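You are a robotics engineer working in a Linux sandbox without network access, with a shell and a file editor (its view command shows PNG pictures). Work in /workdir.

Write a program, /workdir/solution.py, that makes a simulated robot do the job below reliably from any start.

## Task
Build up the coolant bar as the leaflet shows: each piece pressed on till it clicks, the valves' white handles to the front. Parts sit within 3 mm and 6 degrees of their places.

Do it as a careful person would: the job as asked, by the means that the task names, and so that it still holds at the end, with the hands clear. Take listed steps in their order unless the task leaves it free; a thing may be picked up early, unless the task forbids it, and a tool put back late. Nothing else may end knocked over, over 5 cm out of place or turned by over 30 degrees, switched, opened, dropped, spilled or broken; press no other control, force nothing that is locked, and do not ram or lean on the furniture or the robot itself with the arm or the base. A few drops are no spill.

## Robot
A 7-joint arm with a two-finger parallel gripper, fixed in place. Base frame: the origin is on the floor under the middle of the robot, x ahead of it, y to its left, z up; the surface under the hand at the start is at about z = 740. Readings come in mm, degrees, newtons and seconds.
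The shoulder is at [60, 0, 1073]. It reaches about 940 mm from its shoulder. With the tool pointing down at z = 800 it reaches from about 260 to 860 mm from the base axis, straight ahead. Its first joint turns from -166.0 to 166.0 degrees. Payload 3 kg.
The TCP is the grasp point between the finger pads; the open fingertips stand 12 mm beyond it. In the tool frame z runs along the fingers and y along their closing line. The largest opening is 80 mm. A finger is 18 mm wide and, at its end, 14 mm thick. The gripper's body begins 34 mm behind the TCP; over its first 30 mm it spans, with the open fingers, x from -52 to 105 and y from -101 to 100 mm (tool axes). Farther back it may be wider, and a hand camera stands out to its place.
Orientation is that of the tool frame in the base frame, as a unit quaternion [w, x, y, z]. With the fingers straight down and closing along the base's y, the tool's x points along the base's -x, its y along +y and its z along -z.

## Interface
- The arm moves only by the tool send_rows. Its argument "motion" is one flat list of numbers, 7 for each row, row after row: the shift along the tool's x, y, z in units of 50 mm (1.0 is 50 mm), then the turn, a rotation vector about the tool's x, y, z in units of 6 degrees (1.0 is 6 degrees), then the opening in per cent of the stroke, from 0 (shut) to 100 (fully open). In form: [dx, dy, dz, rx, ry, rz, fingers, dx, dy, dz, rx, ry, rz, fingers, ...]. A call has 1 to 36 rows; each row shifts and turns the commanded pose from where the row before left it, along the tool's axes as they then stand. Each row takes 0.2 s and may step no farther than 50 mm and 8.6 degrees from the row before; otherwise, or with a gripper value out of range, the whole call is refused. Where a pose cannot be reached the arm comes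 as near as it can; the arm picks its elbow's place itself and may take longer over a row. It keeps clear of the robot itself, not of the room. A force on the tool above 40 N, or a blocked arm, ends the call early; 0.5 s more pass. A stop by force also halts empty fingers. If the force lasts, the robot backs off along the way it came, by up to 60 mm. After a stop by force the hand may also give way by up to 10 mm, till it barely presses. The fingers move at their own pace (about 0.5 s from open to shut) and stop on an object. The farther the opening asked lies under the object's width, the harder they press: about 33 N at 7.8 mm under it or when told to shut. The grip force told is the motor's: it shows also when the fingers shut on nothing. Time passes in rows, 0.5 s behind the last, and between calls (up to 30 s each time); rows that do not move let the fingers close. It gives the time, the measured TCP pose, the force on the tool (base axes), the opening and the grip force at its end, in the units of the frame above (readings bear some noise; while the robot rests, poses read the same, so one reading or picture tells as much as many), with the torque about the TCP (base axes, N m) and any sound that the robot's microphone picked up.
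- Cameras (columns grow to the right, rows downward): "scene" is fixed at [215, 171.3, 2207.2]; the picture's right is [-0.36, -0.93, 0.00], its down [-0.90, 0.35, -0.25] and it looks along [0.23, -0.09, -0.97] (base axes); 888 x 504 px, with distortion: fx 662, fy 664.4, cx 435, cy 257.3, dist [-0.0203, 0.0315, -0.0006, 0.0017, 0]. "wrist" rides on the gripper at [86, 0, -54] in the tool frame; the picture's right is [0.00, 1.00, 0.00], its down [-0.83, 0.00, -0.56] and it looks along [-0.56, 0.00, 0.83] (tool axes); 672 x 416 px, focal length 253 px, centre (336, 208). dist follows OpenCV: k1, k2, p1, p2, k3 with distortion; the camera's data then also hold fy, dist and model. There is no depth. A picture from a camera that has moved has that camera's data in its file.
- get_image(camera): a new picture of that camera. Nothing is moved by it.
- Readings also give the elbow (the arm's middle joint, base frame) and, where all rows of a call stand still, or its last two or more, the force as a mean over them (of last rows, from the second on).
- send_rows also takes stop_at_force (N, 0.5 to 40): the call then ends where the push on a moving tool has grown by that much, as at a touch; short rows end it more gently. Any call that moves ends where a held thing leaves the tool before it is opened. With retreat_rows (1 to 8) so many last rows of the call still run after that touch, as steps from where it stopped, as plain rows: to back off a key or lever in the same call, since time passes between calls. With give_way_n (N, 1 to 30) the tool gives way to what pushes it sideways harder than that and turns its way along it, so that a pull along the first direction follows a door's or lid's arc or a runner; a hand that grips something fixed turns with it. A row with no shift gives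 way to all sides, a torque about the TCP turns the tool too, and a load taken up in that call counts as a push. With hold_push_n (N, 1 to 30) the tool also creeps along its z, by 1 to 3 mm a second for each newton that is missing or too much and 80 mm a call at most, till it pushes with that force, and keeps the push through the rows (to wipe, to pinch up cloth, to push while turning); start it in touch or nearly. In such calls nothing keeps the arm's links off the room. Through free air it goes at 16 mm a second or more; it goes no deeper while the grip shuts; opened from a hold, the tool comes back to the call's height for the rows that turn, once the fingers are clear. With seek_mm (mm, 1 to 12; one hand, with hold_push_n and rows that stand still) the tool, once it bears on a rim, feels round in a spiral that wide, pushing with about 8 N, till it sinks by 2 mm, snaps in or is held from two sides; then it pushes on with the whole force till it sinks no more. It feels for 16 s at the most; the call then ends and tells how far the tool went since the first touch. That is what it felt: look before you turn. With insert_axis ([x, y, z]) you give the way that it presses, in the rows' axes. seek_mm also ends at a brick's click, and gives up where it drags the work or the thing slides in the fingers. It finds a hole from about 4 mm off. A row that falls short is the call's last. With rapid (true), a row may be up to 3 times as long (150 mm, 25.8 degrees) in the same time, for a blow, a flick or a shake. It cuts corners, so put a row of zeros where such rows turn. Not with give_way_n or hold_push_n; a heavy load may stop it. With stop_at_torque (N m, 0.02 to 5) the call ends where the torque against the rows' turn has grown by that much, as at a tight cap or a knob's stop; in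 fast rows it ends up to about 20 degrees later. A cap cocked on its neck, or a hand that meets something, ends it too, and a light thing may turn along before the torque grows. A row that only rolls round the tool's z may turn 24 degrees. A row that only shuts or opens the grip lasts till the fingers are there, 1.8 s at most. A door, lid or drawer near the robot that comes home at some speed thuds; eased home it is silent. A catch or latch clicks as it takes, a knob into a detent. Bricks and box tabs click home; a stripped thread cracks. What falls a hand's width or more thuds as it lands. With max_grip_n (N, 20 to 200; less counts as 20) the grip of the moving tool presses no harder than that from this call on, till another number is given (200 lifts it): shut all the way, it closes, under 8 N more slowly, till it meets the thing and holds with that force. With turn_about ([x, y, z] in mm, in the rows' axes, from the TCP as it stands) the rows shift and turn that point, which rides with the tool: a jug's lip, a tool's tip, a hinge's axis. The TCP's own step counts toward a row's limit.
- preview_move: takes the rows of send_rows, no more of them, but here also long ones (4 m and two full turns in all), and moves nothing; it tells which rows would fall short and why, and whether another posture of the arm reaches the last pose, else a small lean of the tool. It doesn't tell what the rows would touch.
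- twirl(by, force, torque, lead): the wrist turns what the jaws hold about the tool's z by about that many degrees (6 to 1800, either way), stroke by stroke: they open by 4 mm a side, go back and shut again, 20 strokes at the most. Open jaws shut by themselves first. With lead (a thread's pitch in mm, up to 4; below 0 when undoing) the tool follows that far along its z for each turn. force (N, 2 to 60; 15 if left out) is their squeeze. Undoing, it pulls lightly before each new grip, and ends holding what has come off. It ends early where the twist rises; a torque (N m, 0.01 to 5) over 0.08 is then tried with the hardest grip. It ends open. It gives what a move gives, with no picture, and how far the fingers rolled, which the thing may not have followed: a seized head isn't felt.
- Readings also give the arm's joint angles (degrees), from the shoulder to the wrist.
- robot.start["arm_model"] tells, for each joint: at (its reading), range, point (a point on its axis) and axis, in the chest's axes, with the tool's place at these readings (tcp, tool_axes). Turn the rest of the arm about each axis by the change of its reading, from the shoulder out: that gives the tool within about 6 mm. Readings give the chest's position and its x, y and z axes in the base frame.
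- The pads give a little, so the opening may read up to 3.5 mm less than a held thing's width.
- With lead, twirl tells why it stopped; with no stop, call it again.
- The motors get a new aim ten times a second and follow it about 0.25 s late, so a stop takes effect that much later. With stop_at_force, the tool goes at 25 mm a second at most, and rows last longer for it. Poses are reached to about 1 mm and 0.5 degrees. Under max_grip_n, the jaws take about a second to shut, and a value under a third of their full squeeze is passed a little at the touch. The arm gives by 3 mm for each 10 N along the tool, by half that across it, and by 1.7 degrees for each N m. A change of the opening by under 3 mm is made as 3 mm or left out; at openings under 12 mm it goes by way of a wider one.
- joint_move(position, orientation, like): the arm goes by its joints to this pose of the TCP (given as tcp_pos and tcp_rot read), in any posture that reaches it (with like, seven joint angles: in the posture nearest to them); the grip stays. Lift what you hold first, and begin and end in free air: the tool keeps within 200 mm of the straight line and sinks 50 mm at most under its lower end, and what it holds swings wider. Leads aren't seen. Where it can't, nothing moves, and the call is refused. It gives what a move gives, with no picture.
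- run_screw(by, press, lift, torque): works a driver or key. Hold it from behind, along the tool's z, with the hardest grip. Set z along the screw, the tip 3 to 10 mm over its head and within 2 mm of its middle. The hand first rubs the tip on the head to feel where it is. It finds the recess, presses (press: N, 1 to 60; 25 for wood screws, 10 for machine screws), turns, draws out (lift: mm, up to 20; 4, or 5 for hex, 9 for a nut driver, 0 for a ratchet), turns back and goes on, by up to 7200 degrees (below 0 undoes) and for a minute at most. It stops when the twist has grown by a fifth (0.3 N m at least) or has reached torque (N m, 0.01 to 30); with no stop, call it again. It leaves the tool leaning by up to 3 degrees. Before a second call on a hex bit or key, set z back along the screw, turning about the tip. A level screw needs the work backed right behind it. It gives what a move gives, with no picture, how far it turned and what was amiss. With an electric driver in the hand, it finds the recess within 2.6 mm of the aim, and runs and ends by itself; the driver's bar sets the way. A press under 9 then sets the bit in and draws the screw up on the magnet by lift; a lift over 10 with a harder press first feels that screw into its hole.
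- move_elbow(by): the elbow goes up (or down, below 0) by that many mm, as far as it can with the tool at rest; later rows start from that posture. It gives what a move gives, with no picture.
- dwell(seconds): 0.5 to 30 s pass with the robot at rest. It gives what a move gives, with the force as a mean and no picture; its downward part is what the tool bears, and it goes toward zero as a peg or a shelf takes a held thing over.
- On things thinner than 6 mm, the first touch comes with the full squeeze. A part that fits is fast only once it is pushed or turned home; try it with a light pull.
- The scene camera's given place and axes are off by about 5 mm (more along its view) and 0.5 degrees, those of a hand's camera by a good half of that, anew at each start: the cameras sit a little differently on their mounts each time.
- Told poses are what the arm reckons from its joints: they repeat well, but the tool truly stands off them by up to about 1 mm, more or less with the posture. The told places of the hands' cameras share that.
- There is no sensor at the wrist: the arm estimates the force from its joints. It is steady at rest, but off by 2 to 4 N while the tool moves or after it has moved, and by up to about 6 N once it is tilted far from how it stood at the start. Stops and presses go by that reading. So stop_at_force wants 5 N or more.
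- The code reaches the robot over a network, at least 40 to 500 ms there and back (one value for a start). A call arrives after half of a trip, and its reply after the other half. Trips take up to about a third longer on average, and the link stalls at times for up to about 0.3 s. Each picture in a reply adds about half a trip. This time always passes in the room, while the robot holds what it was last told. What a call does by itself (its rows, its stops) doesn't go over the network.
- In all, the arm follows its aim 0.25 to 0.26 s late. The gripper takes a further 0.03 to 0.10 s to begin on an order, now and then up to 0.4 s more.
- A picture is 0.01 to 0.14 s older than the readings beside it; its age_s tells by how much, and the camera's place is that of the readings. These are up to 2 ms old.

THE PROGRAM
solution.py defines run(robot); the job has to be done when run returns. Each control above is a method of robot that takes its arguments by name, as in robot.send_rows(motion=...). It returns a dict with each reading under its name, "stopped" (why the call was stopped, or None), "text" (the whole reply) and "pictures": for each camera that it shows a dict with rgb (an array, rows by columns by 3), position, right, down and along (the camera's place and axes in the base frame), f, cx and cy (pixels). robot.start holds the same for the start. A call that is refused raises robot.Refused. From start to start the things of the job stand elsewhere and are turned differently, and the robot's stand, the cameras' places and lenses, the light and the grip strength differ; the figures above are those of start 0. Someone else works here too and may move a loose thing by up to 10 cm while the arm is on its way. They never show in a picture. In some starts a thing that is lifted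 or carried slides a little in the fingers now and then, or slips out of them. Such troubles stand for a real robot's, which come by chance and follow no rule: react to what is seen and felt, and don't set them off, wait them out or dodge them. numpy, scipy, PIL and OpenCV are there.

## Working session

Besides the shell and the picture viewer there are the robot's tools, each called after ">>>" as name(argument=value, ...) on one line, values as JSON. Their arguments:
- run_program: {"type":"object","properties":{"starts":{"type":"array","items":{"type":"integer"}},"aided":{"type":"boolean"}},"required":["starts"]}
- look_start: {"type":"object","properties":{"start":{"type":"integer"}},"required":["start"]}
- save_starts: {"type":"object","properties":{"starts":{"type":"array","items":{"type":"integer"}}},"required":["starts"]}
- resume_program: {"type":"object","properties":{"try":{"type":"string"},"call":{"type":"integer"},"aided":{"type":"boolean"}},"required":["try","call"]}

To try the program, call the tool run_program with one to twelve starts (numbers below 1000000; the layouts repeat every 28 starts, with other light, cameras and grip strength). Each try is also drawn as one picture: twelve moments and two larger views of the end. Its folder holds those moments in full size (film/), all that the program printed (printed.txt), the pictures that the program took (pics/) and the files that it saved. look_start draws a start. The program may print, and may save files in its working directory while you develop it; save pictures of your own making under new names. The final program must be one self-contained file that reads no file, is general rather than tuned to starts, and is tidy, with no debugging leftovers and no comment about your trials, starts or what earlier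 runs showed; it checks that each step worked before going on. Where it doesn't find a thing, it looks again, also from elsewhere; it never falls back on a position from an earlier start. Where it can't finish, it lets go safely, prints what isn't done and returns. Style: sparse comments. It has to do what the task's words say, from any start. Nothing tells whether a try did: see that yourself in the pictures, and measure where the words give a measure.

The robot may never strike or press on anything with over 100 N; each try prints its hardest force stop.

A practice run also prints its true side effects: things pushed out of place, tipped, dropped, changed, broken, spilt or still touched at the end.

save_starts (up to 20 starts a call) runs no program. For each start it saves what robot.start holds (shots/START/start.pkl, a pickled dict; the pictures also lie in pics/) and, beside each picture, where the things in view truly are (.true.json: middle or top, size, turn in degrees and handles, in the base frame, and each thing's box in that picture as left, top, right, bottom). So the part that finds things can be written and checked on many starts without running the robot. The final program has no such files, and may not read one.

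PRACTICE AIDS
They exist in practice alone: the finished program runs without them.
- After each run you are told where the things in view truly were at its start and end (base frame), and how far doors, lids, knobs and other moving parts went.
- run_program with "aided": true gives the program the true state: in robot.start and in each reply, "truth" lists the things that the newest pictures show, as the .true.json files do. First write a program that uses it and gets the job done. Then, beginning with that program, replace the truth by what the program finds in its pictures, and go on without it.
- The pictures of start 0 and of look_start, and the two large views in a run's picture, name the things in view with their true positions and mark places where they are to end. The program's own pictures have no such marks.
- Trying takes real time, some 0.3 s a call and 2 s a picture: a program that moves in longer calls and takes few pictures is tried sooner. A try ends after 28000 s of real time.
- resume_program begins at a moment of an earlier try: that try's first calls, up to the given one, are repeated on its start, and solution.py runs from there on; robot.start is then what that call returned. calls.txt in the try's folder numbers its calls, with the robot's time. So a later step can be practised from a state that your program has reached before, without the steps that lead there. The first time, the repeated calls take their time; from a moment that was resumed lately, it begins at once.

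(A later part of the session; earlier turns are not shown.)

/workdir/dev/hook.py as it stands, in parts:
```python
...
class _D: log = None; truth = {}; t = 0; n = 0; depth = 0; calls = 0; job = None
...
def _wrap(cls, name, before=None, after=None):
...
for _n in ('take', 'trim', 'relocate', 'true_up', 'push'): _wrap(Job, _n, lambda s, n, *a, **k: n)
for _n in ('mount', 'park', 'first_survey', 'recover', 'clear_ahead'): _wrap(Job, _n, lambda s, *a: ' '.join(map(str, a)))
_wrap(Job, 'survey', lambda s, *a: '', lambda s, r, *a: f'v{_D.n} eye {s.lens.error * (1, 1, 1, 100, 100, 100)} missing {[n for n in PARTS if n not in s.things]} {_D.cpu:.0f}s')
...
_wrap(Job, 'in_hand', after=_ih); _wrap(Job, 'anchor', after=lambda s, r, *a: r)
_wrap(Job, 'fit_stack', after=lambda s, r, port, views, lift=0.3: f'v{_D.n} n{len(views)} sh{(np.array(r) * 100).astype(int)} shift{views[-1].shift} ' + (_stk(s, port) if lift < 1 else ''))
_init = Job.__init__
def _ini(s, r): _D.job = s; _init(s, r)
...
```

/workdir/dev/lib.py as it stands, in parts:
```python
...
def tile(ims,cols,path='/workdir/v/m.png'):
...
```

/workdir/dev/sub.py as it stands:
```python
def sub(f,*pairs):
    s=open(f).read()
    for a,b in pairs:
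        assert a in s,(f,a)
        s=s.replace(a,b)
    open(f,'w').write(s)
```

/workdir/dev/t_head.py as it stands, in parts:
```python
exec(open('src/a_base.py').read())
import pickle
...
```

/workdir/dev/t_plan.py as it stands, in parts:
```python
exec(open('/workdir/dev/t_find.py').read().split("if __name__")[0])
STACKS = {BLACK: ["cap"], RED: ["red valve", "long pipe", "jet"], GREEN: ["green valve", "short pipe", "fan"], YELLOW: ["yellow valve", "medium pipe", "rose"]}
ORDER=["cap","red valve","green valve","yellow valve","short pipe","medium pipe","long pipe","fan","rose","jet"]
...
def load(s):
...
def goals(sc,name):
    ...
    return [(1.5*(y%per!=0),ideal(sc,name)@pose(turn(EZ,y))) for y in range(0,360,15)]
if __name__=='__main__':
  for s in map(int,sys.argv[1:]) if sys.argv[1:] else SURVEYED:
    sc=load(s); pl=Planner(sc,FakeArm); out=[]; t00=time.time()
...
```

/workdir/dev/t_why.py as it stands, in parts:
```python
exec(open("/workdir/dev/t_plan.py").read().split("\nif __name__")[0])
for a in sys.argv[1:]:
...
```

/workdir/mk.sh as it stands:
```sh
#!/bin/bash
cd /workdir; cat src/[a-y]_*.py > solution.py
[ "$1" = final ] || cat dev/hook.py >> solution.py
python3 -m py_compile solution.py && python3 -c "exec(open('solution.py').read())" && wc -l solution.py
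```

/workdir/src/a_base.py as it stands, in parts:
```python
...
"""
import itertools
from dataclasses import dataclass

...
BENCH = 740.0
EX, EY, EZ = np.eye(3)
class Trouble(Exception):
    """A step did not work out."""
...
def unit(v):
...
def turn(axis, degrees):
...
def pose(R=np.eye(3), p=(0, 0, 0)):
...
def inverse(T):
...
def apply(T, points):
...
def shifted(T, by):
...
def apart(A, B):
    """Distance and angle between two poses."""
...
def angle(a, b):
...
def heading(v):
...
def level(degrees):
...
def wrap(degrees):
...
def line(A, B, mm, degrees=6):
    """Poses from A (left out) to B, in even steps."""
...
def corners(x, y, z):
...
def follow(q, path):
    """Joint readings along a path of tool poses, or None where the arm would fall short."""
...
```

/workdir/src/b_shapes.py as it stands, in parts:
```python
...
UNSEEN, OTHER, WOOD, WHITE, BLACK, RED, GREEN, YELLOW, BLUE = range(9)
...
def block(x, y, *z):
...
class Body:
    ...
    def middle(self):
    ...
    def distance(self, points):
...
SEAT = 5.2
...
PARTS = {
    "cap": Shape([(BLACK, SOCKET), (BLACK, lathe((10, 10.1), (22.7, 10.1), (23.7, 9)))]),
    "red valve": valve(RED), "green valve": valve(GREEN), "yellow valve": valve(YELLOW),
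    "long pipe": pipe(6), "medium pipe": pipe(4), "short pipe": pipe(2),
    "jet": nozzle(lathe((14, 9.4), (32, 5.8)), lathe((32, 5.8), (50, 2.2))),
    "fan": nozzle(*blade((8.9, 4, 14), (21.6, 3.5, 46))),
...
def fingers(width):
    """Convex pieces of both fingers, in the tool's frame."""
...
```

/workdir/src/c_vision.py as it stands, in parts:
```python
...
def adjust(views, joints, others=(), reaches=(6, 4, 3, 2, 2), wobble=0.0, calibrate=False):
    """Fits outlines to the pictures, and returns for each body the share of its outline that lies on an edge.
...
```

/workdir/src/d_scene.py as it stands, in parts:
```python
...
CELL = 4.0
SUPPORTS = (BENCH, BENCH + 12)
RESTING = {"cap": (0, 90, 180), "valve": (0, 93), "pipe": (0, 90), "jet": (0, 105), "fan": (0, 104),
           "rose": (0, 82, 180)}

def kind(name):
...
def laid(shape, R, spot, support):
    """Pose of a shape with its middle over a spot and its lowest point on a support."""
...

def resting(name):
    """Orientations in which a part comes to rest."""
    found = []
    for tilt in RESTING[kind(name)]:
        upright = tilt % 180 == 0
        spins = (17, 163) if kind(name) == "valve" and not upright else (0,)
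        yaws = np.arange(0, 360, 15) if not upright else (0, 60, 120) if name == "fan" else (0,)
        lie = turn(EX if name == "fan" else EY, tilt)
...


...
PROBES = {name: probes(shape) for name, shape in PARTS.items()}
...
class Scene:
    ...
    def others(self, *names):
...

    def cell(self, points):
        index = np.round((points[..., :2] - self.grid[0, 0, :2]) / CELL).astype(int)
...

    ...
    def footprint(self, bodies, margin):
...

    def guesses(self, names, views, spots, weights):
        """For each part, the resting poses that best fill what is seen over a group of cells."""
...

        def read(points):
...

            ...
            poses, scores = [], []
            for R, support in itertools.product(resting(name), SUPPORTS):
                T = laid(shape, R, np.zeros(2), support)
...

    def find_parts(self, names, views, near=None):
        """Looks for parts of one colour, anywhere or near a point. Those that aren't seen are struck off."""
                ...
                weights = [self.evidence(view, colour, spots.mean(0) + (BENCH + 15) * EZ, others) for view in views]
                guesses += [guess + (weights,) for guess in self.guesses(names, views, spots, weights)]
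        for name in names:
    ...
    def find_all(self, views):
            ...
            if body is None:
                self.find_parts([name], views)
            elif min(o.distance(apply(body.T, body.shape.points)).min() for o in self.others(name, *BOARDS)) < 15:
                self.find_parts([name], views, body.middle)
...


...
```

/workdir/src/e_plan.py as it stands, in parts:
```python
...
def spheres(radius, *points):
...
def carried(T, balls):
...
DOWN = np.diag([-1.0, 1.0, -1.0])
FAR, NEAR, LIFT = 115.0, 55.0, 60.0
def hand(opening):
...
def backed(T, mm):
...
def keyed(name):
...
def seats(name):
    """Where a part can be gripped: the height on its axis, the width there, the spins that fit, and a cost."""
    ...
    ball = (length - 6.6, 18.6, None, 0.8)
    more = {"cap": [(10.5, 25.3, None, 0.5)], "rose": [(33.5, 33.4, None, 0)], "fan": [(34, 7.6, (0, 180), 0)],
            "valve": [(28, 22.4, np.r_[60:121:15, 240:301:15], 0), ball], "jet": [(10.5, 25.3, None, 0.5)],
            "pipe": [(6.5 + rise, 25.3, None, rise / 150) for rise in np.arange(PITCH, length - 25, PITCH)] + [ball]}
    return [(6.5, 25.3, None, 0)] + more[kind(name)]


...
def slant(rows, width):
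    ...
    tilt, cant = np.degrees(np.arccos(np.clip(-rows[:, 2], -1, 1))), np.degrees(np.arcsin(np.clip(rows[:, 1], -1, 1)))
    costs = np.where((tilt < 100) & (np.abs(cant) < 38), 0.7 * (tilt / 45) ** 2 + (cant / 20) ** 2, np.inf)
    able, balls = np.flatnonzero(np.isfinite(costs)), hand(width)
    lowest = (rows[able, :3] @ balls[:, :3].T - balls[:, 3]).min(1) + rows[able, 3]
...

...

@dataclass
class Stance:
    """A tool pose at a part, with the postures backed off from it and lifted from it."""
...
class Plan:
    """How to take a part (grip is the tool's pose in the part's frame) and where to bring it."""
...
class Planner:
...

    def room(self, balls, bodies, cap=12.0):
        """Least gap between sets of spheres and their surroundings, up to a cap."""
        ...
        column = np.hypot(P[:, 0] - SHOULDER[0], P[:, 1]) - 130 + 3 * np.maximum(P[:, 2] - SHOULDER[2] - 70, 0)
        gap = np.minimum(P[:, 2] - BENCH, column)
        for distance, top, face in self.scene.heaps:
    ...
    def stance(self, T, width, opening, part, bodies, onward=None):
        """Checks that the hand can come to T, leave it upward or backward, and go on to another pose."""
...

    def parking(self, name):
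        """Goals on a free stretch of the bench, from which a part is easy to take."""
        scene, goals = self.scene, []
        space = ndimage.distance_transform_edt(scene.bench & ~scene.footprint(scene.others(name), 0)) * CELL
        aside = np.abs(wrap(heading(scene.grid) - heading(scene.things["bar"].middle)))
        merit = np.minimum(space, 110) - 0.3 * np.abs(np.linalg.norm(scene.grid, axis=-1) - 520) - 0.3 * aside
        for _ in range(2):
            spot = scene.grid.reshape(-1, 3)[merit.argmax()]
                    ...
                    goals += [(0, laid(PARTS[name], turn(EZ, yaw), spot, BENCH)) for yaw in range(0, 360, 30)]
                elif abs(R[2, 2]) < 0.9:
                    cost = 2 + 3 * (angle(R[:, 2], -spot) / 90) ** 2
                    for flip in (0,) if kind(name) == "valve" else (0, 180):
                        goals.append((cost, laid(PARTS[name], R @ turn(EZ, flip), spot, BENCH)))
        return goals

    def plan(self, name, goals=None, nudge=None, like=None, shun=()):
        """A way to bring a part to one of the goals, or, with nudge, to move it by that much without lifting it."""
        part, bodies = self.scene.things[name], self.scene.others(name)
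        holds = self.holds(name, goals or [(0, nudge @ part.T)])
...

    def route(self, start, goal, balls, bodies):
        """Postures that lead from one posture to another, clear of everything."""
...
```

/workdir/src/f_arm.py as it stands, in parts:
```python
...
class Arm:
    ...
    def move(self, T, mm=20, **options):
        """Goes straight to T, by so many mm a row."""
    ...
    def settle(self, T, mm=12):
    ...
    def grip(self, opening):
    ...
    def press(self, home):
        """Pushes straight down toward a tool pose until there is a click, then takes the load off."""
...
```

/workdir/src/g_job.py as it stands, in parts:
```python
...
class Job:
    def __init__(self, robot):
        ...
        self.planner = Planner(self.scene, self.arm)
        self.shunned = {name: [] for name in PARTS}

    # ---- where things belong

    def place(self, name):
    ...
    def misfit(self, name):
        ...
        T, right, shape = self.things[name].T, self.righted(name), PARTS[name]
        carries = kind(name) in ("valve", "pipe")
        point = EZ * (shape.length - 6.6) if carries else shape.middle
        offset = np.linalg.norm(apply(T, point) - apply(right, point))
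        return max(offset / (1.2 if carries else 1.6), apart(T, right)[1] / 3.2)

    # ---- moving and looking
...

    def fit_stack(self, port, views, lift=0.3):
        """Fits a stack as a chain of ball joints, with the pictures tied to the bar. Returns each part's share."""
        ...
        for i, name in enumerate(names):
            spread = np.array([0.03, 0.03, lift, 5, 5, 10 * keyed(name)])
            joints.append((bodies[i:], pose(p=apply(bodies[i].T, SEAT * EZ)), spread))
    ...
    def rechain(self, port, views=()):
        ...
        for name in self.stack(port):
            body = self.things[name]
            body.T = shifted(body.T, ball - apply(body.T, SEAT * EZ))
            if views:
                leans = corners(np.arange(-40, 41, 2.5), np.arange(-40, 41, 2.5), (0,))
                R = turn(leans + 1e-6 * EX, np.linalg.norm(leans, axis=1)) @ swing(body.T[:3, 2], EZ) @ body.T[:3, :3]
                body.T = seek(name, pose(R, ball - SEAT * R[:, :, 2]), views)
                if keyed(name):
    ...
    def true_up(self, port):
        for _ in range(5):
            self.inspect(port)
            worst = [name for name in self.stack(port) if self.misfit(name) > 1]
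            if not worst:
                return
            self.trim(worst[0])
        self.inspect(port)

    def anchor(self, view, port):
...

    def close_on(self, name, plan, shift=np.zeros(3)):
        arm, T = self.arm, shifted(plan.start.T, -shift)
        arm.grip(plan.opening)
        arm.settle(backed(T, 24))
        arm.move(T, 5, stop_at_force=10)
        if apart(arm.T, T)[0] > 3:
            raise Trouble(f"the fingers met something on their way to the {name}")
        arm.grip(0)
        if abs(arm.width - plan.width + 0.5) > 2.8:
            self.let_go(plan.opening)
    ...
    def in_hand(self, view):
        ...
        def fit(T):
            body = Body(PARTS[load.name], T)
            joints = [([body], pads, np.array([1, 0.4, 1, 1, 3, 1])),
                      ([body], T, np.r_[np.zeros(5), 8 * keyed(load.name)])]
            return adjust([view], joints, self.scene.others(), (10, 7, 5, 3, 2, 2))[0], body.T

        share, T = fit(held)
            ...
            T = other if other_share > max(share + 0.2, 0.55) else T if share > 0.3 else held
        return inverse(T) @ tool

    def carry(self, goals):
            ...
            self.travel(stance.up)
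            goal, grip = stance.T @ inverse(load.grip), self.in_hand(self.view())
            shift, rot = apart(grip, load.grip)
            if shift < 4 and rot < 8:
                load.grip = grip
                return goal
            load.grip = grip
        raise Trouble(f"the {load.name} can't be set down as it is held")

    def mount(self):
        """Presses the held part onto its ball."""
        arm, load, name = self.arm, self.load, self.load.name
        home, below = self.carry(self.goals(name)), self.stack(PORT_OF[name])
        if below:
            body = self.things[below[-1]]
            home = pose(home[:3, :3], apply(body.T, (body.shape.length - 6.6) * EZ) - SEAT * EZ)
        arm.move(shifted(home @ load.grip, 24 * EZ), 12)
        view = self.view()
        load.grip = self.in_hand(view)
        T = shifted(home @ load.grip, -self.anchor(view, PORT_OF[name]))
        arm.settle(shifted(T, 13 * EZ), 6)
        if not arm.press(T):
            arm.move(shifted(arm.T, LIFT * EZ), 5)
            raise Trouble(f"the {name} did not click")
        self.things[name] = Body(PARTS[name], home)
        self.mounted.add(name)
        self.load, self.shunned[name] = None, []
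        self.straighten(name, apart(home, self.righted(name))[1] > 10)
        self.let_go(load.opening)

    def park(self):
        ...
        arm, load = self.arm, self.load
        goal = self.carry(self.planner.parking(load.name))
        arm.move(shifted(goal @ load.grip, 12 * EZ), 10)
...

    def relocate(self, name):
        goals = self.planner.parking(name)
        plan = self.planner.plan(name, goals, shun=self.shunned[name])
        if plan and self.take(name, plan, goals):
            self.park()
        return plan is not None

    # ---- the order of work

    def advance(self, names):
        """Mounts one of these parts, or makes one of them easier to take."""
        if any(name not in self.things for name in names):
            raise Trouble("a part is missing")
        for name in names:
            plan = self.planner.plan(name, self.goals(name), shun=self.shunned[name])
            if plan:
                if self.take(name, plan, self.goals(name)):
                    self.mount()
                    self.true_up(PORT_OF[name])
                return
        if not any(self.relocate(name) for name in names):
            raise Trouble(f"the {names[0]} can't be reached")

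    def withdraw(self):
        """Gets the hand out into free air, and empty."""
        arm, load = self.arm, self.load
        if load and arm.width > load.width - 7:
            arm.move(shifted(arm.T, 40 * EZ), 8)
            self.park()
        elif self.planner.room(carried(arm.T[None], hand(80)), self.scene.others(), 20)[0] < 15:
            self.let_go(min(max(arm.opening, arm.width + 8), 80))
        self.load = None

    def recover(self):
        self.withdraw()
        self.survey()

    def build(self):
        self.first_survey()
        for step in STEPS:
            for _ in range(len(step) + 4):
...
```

View /workdir/v/m.png

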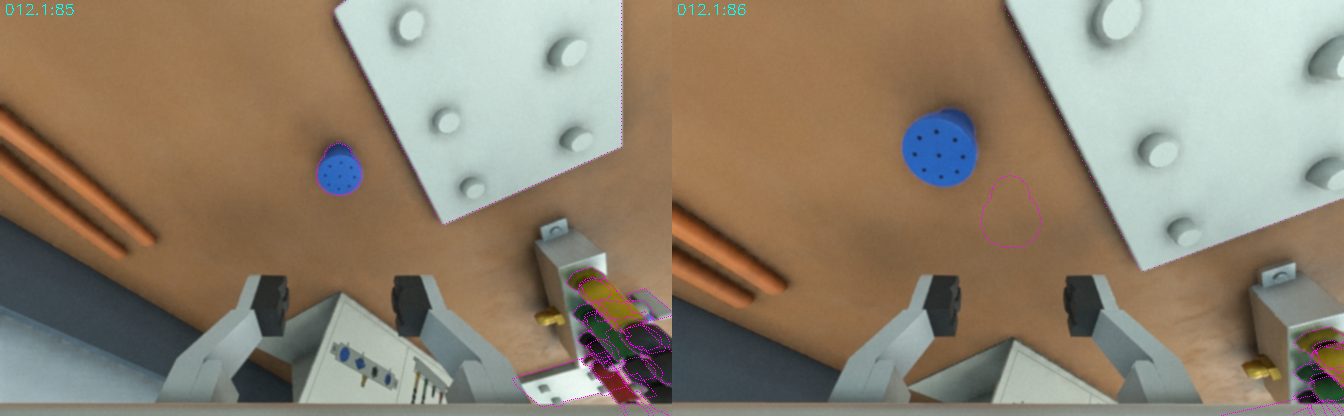

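```bash
cd /workdir && cat > /tmp/e.py <<'E'
import sys; sys.path.insert(0,'dev')
from sub import sub
sub('src/d_scene.py',
('"fan": (0, 104),\n           "rose"','"fan": (0, 104, 180),\n           "rose"'),
('''def resting(name):
    """Orientations in which a part comes to rest."""
    found = []
    for tilt in RESTING[kind(name)]:
        upright = tilt % 180 == 0
        spins = (17, 163) if kind(name) == "valve" and not upright else (0,)
''','''def resting(name, propped=False):
    """Orientations in which a part comes to rest, on its own or propped against something."""
    found = []
    for tilt in RESTING[kind(name)] + (25, 50, 72, 125, 150, 180) * propped:
        upright = tilt % 180 == 0
        spins = (17, 163) if kind(name) == "valve" and not upright else (0, 90) if name == "fan" and propped else (0,)
'''),
('def guesses(self, names, views, spots, weights):','def guesses(self, names, views, spots, weights, propped):'),
('itertools.product(resting(name), SUPPORTS)','itertools.product(resting(name, propped), SUPPORTS)'),
('def find_parts(self, names, views, near=None):','def find_parts(self, names, views, near=None, propped=False):'),
('self.guesses(names, views, spots, weights)]','self.guesses(names, views, spots, weights, propped)]'),
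('''                self.find_parts([name], views)
''','''                self.find_parts([name], views, propped=True)
'''),
('''    def cell(self, points):''','''    def space(self, name):
        """For each cell, how far it is to the bench's edge or to anything but this part."""
        return ndimage.distance_transform_edt(self.bench & ~self.footprint(self.others(name), 0)) * CELL

    def cell(self, points):'''))
sub('src/e_plan.py',
('''    more = {"cap": [(10.5, 25.3, None, 0.5)], "rose": [(33.5, 33.4, None, 0)], "fan": [(34, 7.6, (0, 180), 0)],
            "valve": [(28, 22.4, np.r_[60:121:15, 240:301:15], 0), ball], "jet": [(10.5, 25.3, None, 0.5)],
''','''    more = {"cap": [(10.5, 25.3, None, 0.5), (20.5, 20.2, None, 2)], "jet": [(10.5, 25.3, None, 0.5)],
            "rose": [(33.5, 33.4, None, 0)], "fan": [(34, 7.6, (0, 180), 0)],
            "valve": [(28, 22.4, np.r_[60:121:15, 240:301:15], 0), ball],
'''),
('''    costs = np.where((tilt < 100) & (np.abs(cant) < 38), 0.7 * (tilt / 45) ** 2 + (cant / 20) ** 2, np.inf)
''','''    costs = 0.7 * (tilt / 45) ** 2 + (tilt / 90) ** 6 + (cant / 20) ** 2
    costs[(tilt > 100) | (np.abs(cant) > 38)] = np.inf
'''),
('''@dataclass
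class Stance:''','''def pushed(points, spots, ways, steps):
    """Roughly how a thing slides as fingertips go from these spots along these ways: its motion after each step."""
    centre, index = points.mean(0), np.arange(len(spots))
    inertia = points[:, :2].var(0).sum()
    M, track = pose(p=0 * spots), []
    for step in steps:
        X, pivot = apply(M, points), apply(M, centre)
        offsets = (X - (spots + step * ways)[:, None]) * (1, 1, 0)
        nearest = np.linalg.norm(offsets, axis=-1).argmin(1)
        force = unit(unit(offsets[index, nearest]) + 0.4 * ways)
        torque = np.cross(X[index, nearest] - pivot, force)[:, 2]
        gain = np.maximum(12 - np.linalg.norm(offsets[index, nearest], axis=-1), 0) / (1 + torque ** 2 / inertia)
        turning = pose(turn(EZ, np.degrees(gain * torque / inertia)))
        M = pose(p=pivot + gain[:, None] * force) @ turning @ pose(p=-pivot) @ M
        track.append(M)
    return np.stack(track, 1)


@dataclass
class Stance:'''),
('''    def room(self, balls, bodies, cap=12.0):''','''    def room(self, balls, bodies, cap=12.0, floor=BENCH):'''),
('gap = np.minimum(P[:, 2] - BENCH, column)','gap = np.minimum(P[:, 2] - floor, column)'),
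('''        space = ndimage.distance_transform_edt(scene.bench & ~scene.footprint(scene.others(name), 0)) * CELL
        aside = np.abs(wrap(heading(scene.grid) - heading(scene.things["bar"].middle)))
        merit = np.minimum(space, 110) - 0.3 * np.abs(np.linalg.norm(scene.grid, axis=-1) - 520) - 0.3 * aside
''','''        aside = np.abs(wrap(heading(scene.grid) - heading(scene.things["bar"].middle)))
        merit = np.minimum(scene.space(name), 110) - 0.3 * (np.abs(np.linalg.norm(scene.grid, axis=-1) - 520) + aside)
'''),
('''    def parking(self, name):
        """Goals on a free stretch of the bench, from which a part is easy to take."""''','''    def parking(self, name, grip=None):
        """Goals on a free stretch of the bench, from which a part is easy to take. For one in hand, any will do."""'''),
('''                elif abs(R[2, 2]) < 0.9:
                    cost = 2 + 3 * (angle(R[:, 2], -spot) / 90) ** 2
                    for flip in (0,) if kind(name) == "valve" else (0, 180):
                        goals.append((cost, laid(PARTS[name], R @ turn(EZ, flip), spot, BENCH)))
        return goals
''','''                elif abs(R[2, 2]) < 0.9:
                    cost = 2 + 3 * (angle(R[:, 2], -spot) / 90) ** 2
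                    for flip in (0,) if kind(name) == "valve" else (0, 180):
                        goals.append((cost, laid(PARTS[name], R @ turn(EZ, flip), spot, BENCH)))
            for yaw in range(0, 360, 30) if grip is not None else ():
                T = laid(PARTS[name], turn(EZ, yaw) @ DOWN @ grip[:3, :3].T, spot, BENCH)
                goals.append((12, shifted(T, max(BENCH + 16 - (T @ grip)[2, 3], 0) * EZ)))
        return goals
'''),
('''    def route(self, start, goal, balls, bodies):''','''    def pushes(self, name):
        """Pushes that bring a part into the open, the best first, each as the fingertip's first and last spot."""
        part, bodies = self.scene.things[name], self.scene.others(name)
        points, around = apply(part.T, PROBES[name][0]), np.arange(-100, 101, 4.0)
        spots = part.middle * (1, 1, 0) + corners(around, around, (0,))
        offsets = (points - spots[:, None]) * (1, 1, 0)
        toward = offsets[np.arange(len(spots)), np.linalg.norm(offsets, axis=-1).argmin(1)]
        close = np.abs(np.linalg.norm(toward, axis=1) - 18.5) < 4.5
        close &= self.room(spheres(9, spots + (BENCH + 24) * EZ)[:, None], bodies) > 1
        if not close.any():
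            return []
        ways = level((heading(toward[close])[:, None] + (-45, -20, 0, 20, 45)).ravel())
        spots, steps = np.repeat(spots[close], 5, 0), np.arange(4, 133, 4.0)
        moves = pushed(points, spots, ways, steps)
        free = self.room(carried(moves, spheres(0, points[:30])), bodies, 2, -np.inf) > 0.5
        i, k = np.nonzero(np.cumprod(free, 1) * (steps % 20 == 8) * (steps > 10))
        ends = moves[i, k] @ part.T
        _, first, same = np.unique(np.round(np.c_[ends[:, :2, 3] / 9, ends[:, :2, 2] * 4]), axis=0, return_index=True,
                                   return_inverse=True)
        across = heading(part.T[:3, 2]) + (np.arange(0, 360, 45) if abs(part.T[2, 2]) > 0.7 else np.array([0, 180]))
        ease = np.full(len(first), -8.0)
        for (height, width, spins, _), yaw in itertools.product(seats(name), across if len(i) else ()):
            if spins is None:
                tools = moves[i, k][first] @ pose(turn(EZ, yaw) @ DOWN, apply(part.T, height * EZ) + 4 * EZ)
                ease = np.maximum(ease, self.room(carried(tools, hand(width + 8)[::2]), bodies, 18, -np.inf))
        middles = apply(ends, part.shape.middle)
        merit = ease[same.ravel()] - 0.04 * steps[k] - 0.1 * np.maximum(np.linalg.norm(middles[:, :2], axis=1) - 780, 0)
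        merit += 0.1 * np.minimum(self.scene.space(name)[self.scene.cell(middles)], 60)
        merit -= 0.03 * angle(ways[i], (points.mean(0) - spots[i]) * (1, 1, 0))
        return [(spots[i[n]], spots[i[n]] + steps[k[n]] * ways[i[n]]) for n in np.argsort(-merit)]

    def shove(self, name):
        """A way to push a part into the open with the shut fingers."""
        part, bodies = self.scene.things[name], self.scene.others(name)
        tilt, yaw, height = corners((0, 18, 36), np.arange(0, 360, 30), (3.5, 8, 15)).T
        R = (turn(level(heading(part.middle) - 90), tilt)
             @ turn(EZ, heading(self.scene.things["bar"].T[:3, 0]) + yaw) @ DOWN)
        rise = BENCH + height - apply(pose(R), hand(0)[:, :3])[..., 2].min(1)
        tools = pose(R, rise[:, None] * EZ - 8 * R[:, :, 2] * (1, 1, 0))
        starts, budget = {}, 150
        for first, last in self.pushes(name):
            if first.tobytes() not in starts:
                starts[first.tobytes()] = self.room(carried(shifted(tools, first), hand(0)), bodies + [part], 4)
            able = np.flatnonzero(starts[first.tobytes()] > 1.5)
            for spot in np.linspace(last, first, int(np.linalg.norm(last - first) / 7), endpoint=False):
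                if len(able):
                    able = able[self.room(carried(shifted(tools[able], spot), hand(0)), bodies, 4) > 1.5]
            for i in sorted(able, key=lambda i: height[i] + tilt[i] / 9 - starts[first.tobytes()][i])[:12]:
                T, onward = shifted(tools[i], first), shifted(tools[i], last)
                start = self.stance(T, 0, 0, part, bodies, onward)
                end = start and self.stance(onward, 0, 0, self.scene.things["bar"], bodies)
                if end and start.cost < 5:
                    return Plan(inverse(part.T) @ T, 0, 0, start, end, start.cost)
                budget -= 1
            if budget < 0:
                break
        return None

    def route(self, start, goal, balls, bodies):'''))
E
python3 /tmp/e.py; export OMP_NUM_THREADS=1; cat > dev/t_push.py <<'E'
exec(open('/workdir/dev/t_plan.py').read().split("if __name__=='__main__':\n  for s in map")[0])
ims=[]
for s,n in ((4,'fan'),(6,'fan'),(8,'cap'),(11,'medium pipe'),(12,'jet'),(8,'jet'),(14,'jet'),(9,'fan')):
    sc=load(s); b=sc.things[n]; B=inverse(sc.things['bar'].T); c=apply(B,b.middle); pl=Planner(sc,FakeArm)
    t0=time.time(); r=pl.plan(n,pl.parking(n)); t1=time.time(); p=pl.shove(n); t2=time.time()
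    im=np.full((400,400,3),(90,130,170),np.uint8); P=[]
    px=lambda X:((apply(B,X)[:,:2]-c[:2])*(1.5,-1.5)+200).astype(np.int32)
    for k,o in sc.things.items():
        for col,V in o.shape.pieces: X=apply(o.T,V); P.append((X[:,2].max(),col,X))
    for z,col,X in sorted(P,key=lambda p:p[0]):
        h=cv2.convexHull(px(X)); cv2.fillConvexPoly(im,h,tuple(map(int,PAL[col])) if col!=OTHER else (150,150,150)); cv2.polylines(im,[h],True,(60,60,60))
    txt=f'{s} {n} reloc {r and round(r.cost,1)} {t1-t0:.0f}+{t2-t1:.0f}s'
    if p:
        for T in (p.start.T,p.end.T): cv2.polylines(im,[cv2.convexHull(px(apply(T,block(9,14,0,12))))],True,(0,0,255),2)
        a,e=(apply(T,8*EZ)*(1,1,0) for T in (p.start.T,p.end.T)); L=np.linalg.norm(e-a)
        M=pushed(apply(b.T,PROBES[n][0]),a[None],unit(e-a)[None],np.arange(4,L+1,4))[0,-1]; b.T=M@b.T
        for col,V in b.shape.pieces: cv2.polylines(im,[cv2.convexHull(px(apply(b.T,V)))],True,(255,255,255),1)
        r=pl.plan(n,pl.parking(n)); txt+=f' tilt{angle(p.start.T[:3,2],-EZ):.0f} z{p.start.T[2,3]:.0f} ->{r and round(r.cost,1)}'
    cv2.putText(im,txt,(4,14),0,.42,(255,255,0),1); ims.append(im)
tile(ims,4)
E
python3 dev/t_push.py
```

```text
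(no output)
```

View /workdir/v/m.png

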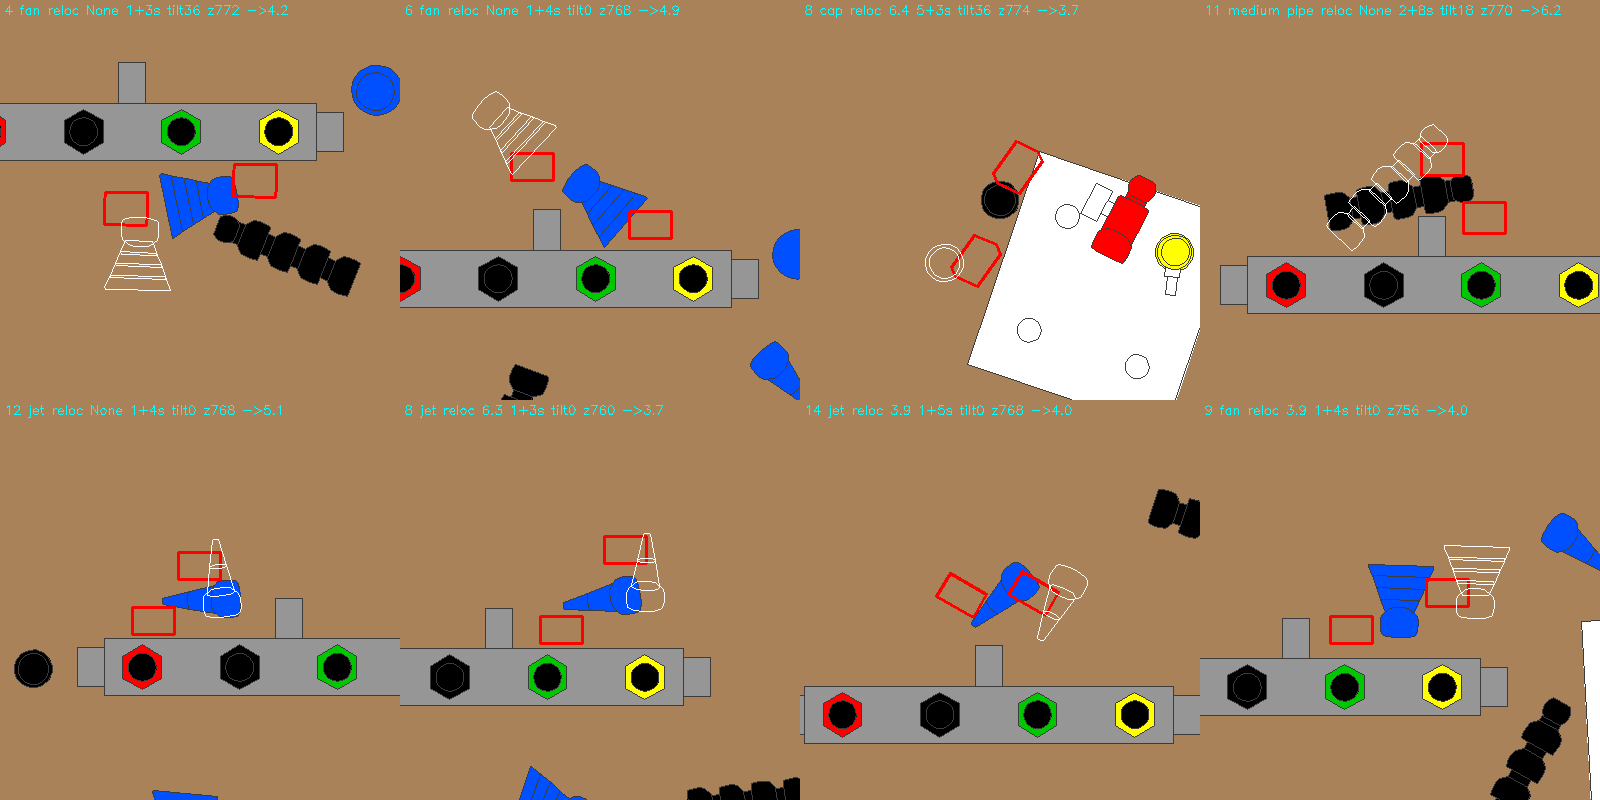

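```bash
cd /workdir && cat > /tmp/e.py <<'E'
import sys; sys.path.insert(0,'dev')
from sub import sub
sub('src/e_plan.py',
('np.arange(0, 360, 30), (3.5, 8, 15)).T','np.arange(0, 360, 30), (3, 7.5, 13.5)).T'),
('''        starts, budget = {}, 150
''','''        points, starts, budget = apply(part.T, PROBES[name][0]), {}, 150
'''),
('''            able = np.flatnonzero(starts[first.tobytes()] > 1.5)
''','''            touched = points[np.argsort(np.linalg.norm((points - first)[:, :2], axis=1))[:6]]
            able = np.flatnonzero((starts[first.tobytes()] > 1.5) & (BENCH + height < touched[:, 2].mean() + 1))
'''))
s=open('src/g_job.py').read()
a=s.index('    def relocate(self, name):')
s=s[:a]+'''    def relocate(self, name):
        """Lifts a part to a free stretch of the bench. Returns whether there was a way to try."""
        goals = self.planner.parking(name)
        plan = self.planner.plan(name, goals, shun=self.shunned[name])
        if plan and self.take(name, plan, goals):
            self.park()
        return plan is not None

    def push(self, name):
        """Pushes a part out of a corner. Returns whether there was a way to try."""
        arm, plan = self.arm, self.planner.shove(name)
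        if plan:
            self.watch(name, plan)
            arm.move(backed(plan.start.T, FAR))
            plan = self.planner.shove(name)
        if plan is None:
            return False
        self.travel(plan.start.back)
        self.reach(plan.start.T, name)
        arm.move(plan.end.T, 4, stop_at_force=9)
        arm.move(shifted(arm.T, 2 * unit((plan.start.T - plan.end.T)[:3, 3])))
        self.let_go(0)
        self.survey()
        return True

    def loosen(self, names):
        """Makes one of these parts easier to take: by lifting it, by pushing it, or by clearing a neighbour away."""
        loose = [name for name in PARTS if name in self.things and name not in self.mounted]
        beside = [other for other in loose for name in names if other not in names
                  and self.things[other].distance(self.things[name].middle[None])[0] < 70]
        for way, choice in ((self.relocate, names), (self.push, names), (self.relocate, beside)):
            for name in choice:
                if self.shifts[name] < 6 and way(name):
                    self.shifts[name] += 1
                    return True
        return False

    # ---- the order of work

    def outlook(self, name):
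        """A planner for the bench as it will be when this part's turn comes."""
        scene, order = copy.copy(self.scene), list(itertools.chain(*STEPS))
        scene.things = {**self.things, **{n: Body(PARTS[n], self.place(n)) for n in order[:order.index(name)]}}
        return Planner(scene, self.arm)

    def clear_ahead(self, name):
        """Moves a part now if the stacks would later stand in the way of taking it."""
        later = self.outlook(name)
        plan = later.plan(name, self.goals(name))
        if self.shifts[name] < 4 and (plan is None or plan.cost > 14):
            self.shifts[name] += 1
            if self.relocate(name) or not (plan or later.plan(name, later.parking(name))) and self.push(name):
                return
        self.judged[name] = self.things[name].middle

    def advance(self, names):
        """Mounts one of these parts, or makes one of them easier to take."""
        for name in names:
            plan = self.planner.plan(name, self.goals(name), shun=self.shunned[name])
            if plan:
                if self.take(name, plan, self.goals(name)):
                    self.mount()
                else:
                    self.loosen([name])
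                return
        if not self.loosen(names):
            raise Trouble(f"the {names[0]} can't be reached")

    def proceed(self):
        """Does the next thing that is to be done. Returns False if there is none."""
        waiting = [[name for name in step if name not in self.mounted] for step in STEPS]
        loose = list(itertools.chain(*waiting))
        unjudged = [name for name in loose if name in self.things
                    and np.linalg.norm(self.things[name].middle - self.judged[name]) > 8]
        if "bar" not in self.things:
            self.first_survey()
        elif self.unchecked:
            self.true_up(self.unchecked[0])
            del self.unchecked[0]
        elif unjudged:
            self.clear_ahead(unjudged[0])
        elif loose:
            due = next(step for step in waiting if step)
            if not any(name in self.things for name in due):
                raise Trouble(f"the {due[0]} was not found")
            self.advance([name for name in due if name in self.things])
        elif not self.reviewed:
            self.unchecked, self.reviewed = list(STACKS), True
        else:
            return False
        return True

    def withdraw(self):
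        """Gets the hand out into free air by the clearest way, and empties it."""
        arm, load, bodies = self.arm, self.load, self.scene.others()
        if load and arm.width > load.width - 7:
            arm.move(shifted(arm.T, 30 * EZ), 6, stop_at_force=25)
            self.park()
            return
        self.load = None
        if arm.opening == 0 and arm.width > 3:
            arm.grip(min(arm.width + 9, 80))
        balls, back = hand(arm.width), -arm.T[:3, 2]
        if self.planner.room(carried(arm.T[None], hand(80)), bodies, 30)[0] < 25:
            paths = [line(arm.T, shifted(arm.T, 70 * unit(way)), 7) for way in (back, EZ, back + EZ, back + 0.3 * EZ)]
            rooms = [self.planner.room(carried(path, balls), bodies, 15).sum() - 100 * (follow(arm.q, path) is None)
                     for path in paths]
            arm.move(paths[int(np.argmax(rooms))][-1], 6, stop_at_force=20)

    def recover(self):
        self.withdraw()
        if "bar" in self.things:
            self.survey()

    def build(self):
        troubles, shaken = 0, False
        while troubles < 16:
            try:
                if shaken:
                    self.recover()
                    shaken = False
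                elif not self.proceed():
                    break
            except Trouble as trouble:
                print(f"Trying again: {trouble}.")
                troubles, shaken = troubles + 1, True
        self.finish()

    def finish(self):
        """Leaves the hand empty and clear, and tells what isn't done."""
        try:
            self.withdraw()
            if "bar" in self.things:
                self.tour(OVERVIEW[:1])
        except Trouble as trouble:
            print(f"The hand could not be drawn back: {trouble}.")
        faults = [f"the {name} is not on" for name in PARTS if name not in self.mounted]
        faults += [f"the {name} sits askew" for name in self.mounted if self.misfit(name) > 1.6]
        faults += [f"the {STACKS[port][0]}'s stack is unchecked" for port in self.unchecked]
        print("Not done: " + ", ".join(faults) + "." if faults else "The coolant bar is built.")


def run(robot):
    Job(robot).build()
'''
open('src/g_job.py','w').write(s)
sub('src/a_base.py',('import itertools\n','import copy\nimport itertools\n'))
sub('src/g_job.py',
('''        self.shunned = {name: [] for name in PARTS}
''','''        self.shunned = {name: [] for name in PARTS}
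        self.shifts, self.judged = dict.fromkeys(PARTS, 0), dict.fromkeys(PARTS, np.zeros(3))
        self.unchecked, self.reviewed = [], False
'''),
('''        carries = kind(name) in ("valve", "pipe")
        point = EZ * (shape.length - 6.6) if carries else shape.middle
        offset = np.linalg.norm(apply(T, point) - apply(right, point))
        return max(offset / (1.2 if carries else 1.6), apart(T, right)[1] / 3.2)
''','''        awaits = kind(name) in ("valve", "pipe") and name == self.stack(PORT_OF[name])[-1]
        point = EZ * (shape.length - 6.6) if awaits else shape.middle
        offset = np.linalg.norm(apply(T, point) - apply(right, point))
        return max(offset / (1.4 if awaits else 1.7), apart(T, right)[1] / 3.4)
'''),
('''    def fit_stack(self, port, views, lift=0.3):''','''    def fit_stack(self, port, views, lift=0.3, spinning=tuple(PARTS)):'''),
('10 * keyed(name)])','10 * (keyed(name) and name in spinning)])'),
('''        body = self.things[name]
        for _ in range(3):
            view = self.view()
            if self.fit_stack(PORT_OF[name], [view])[-1] < 0.45:
                break
''','''        body, port = self.things[name], PORT_OF[name]
        spinning = [name] if angle(self.arm.T[:3, 2], -EZ) < 50 else []
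        for _ in range(3):
            view = self.view()
            if self.fit_stack(port, [view], spinning=spinning)[self.stack(port).index(name)] < 0.45:
                break
'''),
('''        for _ in range(5):
            self.inspect(port)
            worst = [name for name in self.stack(port) if self.misfit(name) > 1]
            if not worst:
                return
            self.trim(worst[0])
        self.inspect(port)
''','''        for tries in range(7 * bool(self.stack(port))):
            self.inspect(port)
            askew = [name for name in self.stack(port) if self.misfit(name) > (1 if tries < 3 else 1.25)]
            if not askew or tries == 6:
                return
            self.trim(askew[0])
'''),
('''    def close_on(self, name, plan, shift=np.zeros(3)):
        arm, T = self.arm, shifted(plan.start.T, -shift)
        arm.grip(plan.opening)
        arm.settle(backed(T, 24))
        arm.move(T, 5, stop_at_force=10)
        if apart(arm.T, T)[0] > 3:
            raise Trouble(f"the fingers met something on their way to the {name}")
        arm.grip(0)
''','''    def reach(self, T, name):
        self.arm.settle(backed(T, 24))
        self.arm.move(T, 5, stop_at_force=10)
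        if apart(self.arm.T, T)[0] > 3:
            raise Trouble(f"the fingers met something on their way to the {name}")

    def close_on(self, name, plan, shift=np.zeros(3)):
        arm = self.arm
        arm.grip(plan.opening)
        self.reach(shifted(plan.start.T, -shift), name)
        arm.grip(0)
'''),
('''            joints = [([body], pads, np.array([1, 0.4, 1, 1, 3, 1])),
                      ([body], T, np.r_[np.zeros(5), 8 * keyed(load.name)])]
            return adjust([view], joints, self.scene.others(), (10, 7, 5, 3, 2, 2))[0], body.T
''','''            joint = [body], pads, np.array([1, 0.3, 1, 0.3, 2, 0.3])
            return adjust([view], [joint], self.scene.others(), (10, 7, 5, 3, 2, 2))[0], body.T
'''),
('''        return inverse(T) @ tool
''','''        if np.linalg.norm(apply(inverse(held), pads[:3, 3])) < 20 and apart(T, held)[1] < 9:
            T = shifted(held, apply(T, SEAT * EZ) - apply(held, SEAT * EZ))
        return inverse(T) @ tool

    def holds_fast(self, view):
        """Measures the part in the hand anew, and tells whether it still sits about as it did."""
        before, self.load.grip = self.load.grip, self.in_hand(view)
        shift, rot = apart(self.load.grip, before)
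        return shift < 3.5 and rot < 5
'''),
('''            goal, grip = stance.T @ inverse(load.grip), self.in_hand(self.view())
            shift, rot = apart(grip, load.grip)
            if shift < 4 and rot < 8:
                load.grip = grip
                return goal
            load.grip = grip
''','''            goal = stance.T @ inverse(load.grip)
            if self.holds_fast(self.view()):
                return goal
'''),
('''        arm, load, name = self.arm, self.load, self.load.name
        home, below = self.carry(self.goals(name)), self.stack(PORT_OF[name])
        if below:
            body = self.things[below[-1]]
            home = pose(home[:3, :3], apply(body.T, (body.shape.length - 6.6) * EZ) - SEAT * EZ)
        arm.move(shifted(home @ load.grip, 24 * EZ), 12)
        view = self.view()
        load.grip = self.in_hand(view)
        T = shifted(home @ load.grip, -self.anchor(view, PORT_OF[name]))
        arm.settle(shifted(T, 13 * EZ), 6)
        if not arm.press(T):
            arm.move(shifted(arm.T, LIFT * EZ), 5)
            raise Trouble(f"the {name} did not click")
''','''        arm, load, name = self.arm, self.load, self.load.name
        port = PORT_OF[name]
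        for _ in range(3):
            home = self.carry(self.goals(name))
            for body in (self.things[below] for below in self.stack(port)[-1:]):
                home = pose(home[:3, :3], apply(body.T, (body.shape.length - 6.6) * EZ) - SEAT * EZ)
            arm.move(shifted(home @ load.grip, 24 * EZ), 12)
            view = self.view()
            if self.holds_fast(view):
                break
            arm.move(shifted(arm.T, (LIFT - 24) * EZ), 12)
        else:
            raise Trouble(f"the {name} keeps sliding in the fingers")
        T = shifted(home @ load.grip, -self.anchor(view, port))
        self.unchecked.append(port)
        arm.settle(shifted(T, 13 * EZ), 6)
        if not arm.press(T):
            raise Trouble(f"the {name} did not click")
'''),
('goal = self.carry(self.planner.parking(load.name))','goal = self.carry(self.planner.parking(load.name, load.grip))'),
)
sub('dev/hook.py',
("for _n in ('mount', 'park', 'first_survey', 'recover', 'clear_ahead')","for _n in ('mount', 'park', 'first_survey', 'recover', 'loosen', 'withdraw')"),
("lambda s, r, port, views, lift=0.3: f'","lambda s, r, port, views, lift=0.3, **k: f'"),
("_init = Job.__init__","_wrap(Planner, 'shove', after=lambda s, p, n: p and f'{p.start.T[:3, 3]} to {p.end.T[:3, 3]} tilt {angle(p.start.T[:3, 2], -EZ):.0f} {_D.cpu:.0f}s')\n_init = Job.__init__"))
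E
python3 /tmp/e.py; ./mk.sh; export OMP_NUM_THREADS=1; python3 dev/t_push.py
```

```text
2006 solution.py
```

View /workdir/v/m.png

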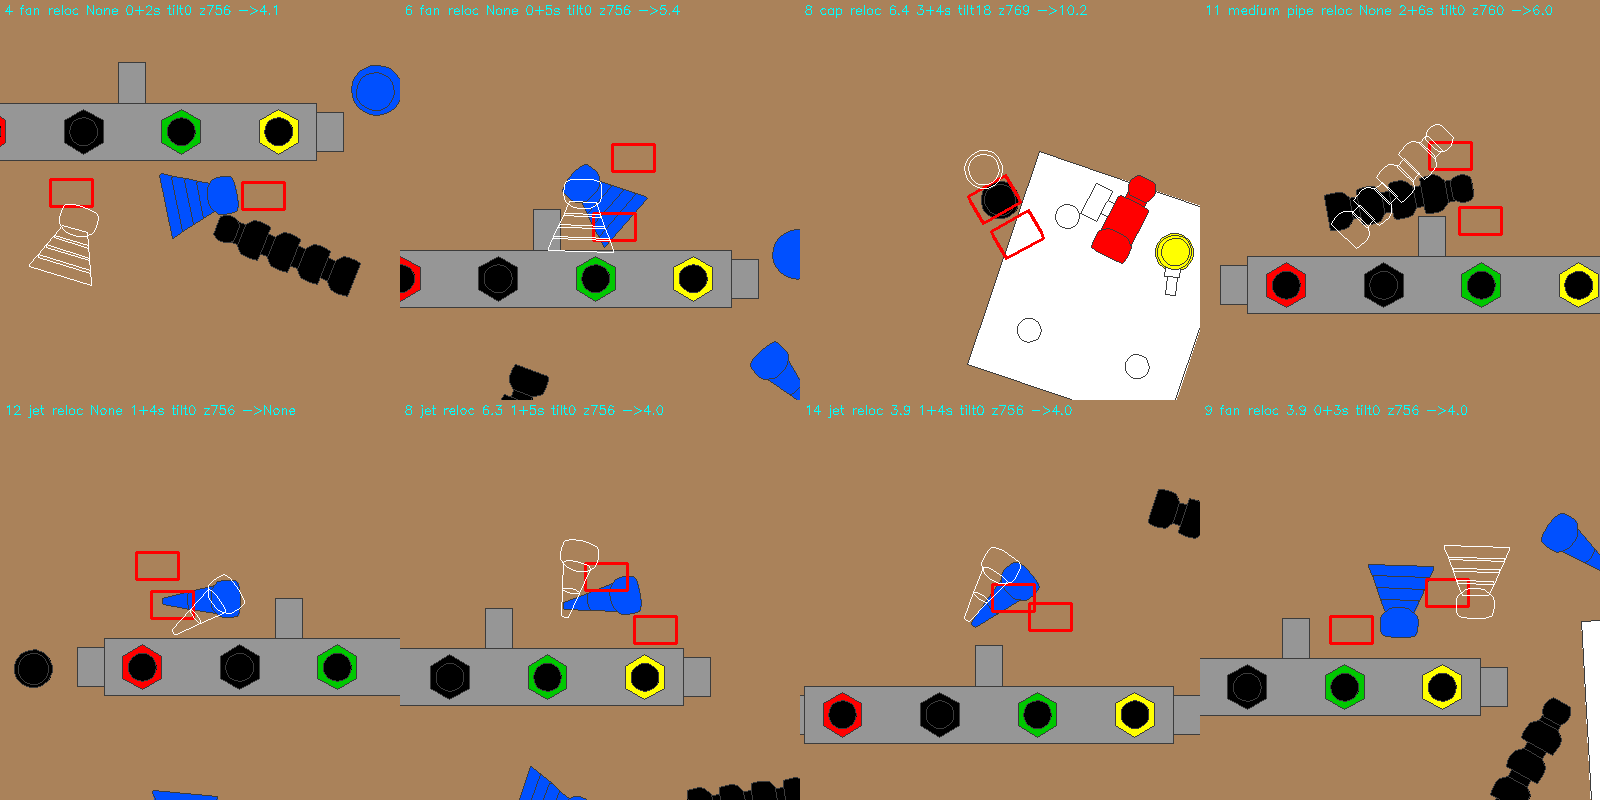

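```bash
cd /workdir && sed -i 's/corners((0, 18, 36), np.arange(0, 360, 30)/corners((0, 18, 36, -12, -25), np.arange(0, 360, 30)/; s/height\[i\] + tilt\[i\] \/ 9 - /height[i] + abs(tilt[i]) \/ 9 - /' src/e_plan.py && ./mk.sh; export OMP_NUM_THREADS=1; python3 dev/t_push.py
```

```text
2006 solution.py
```

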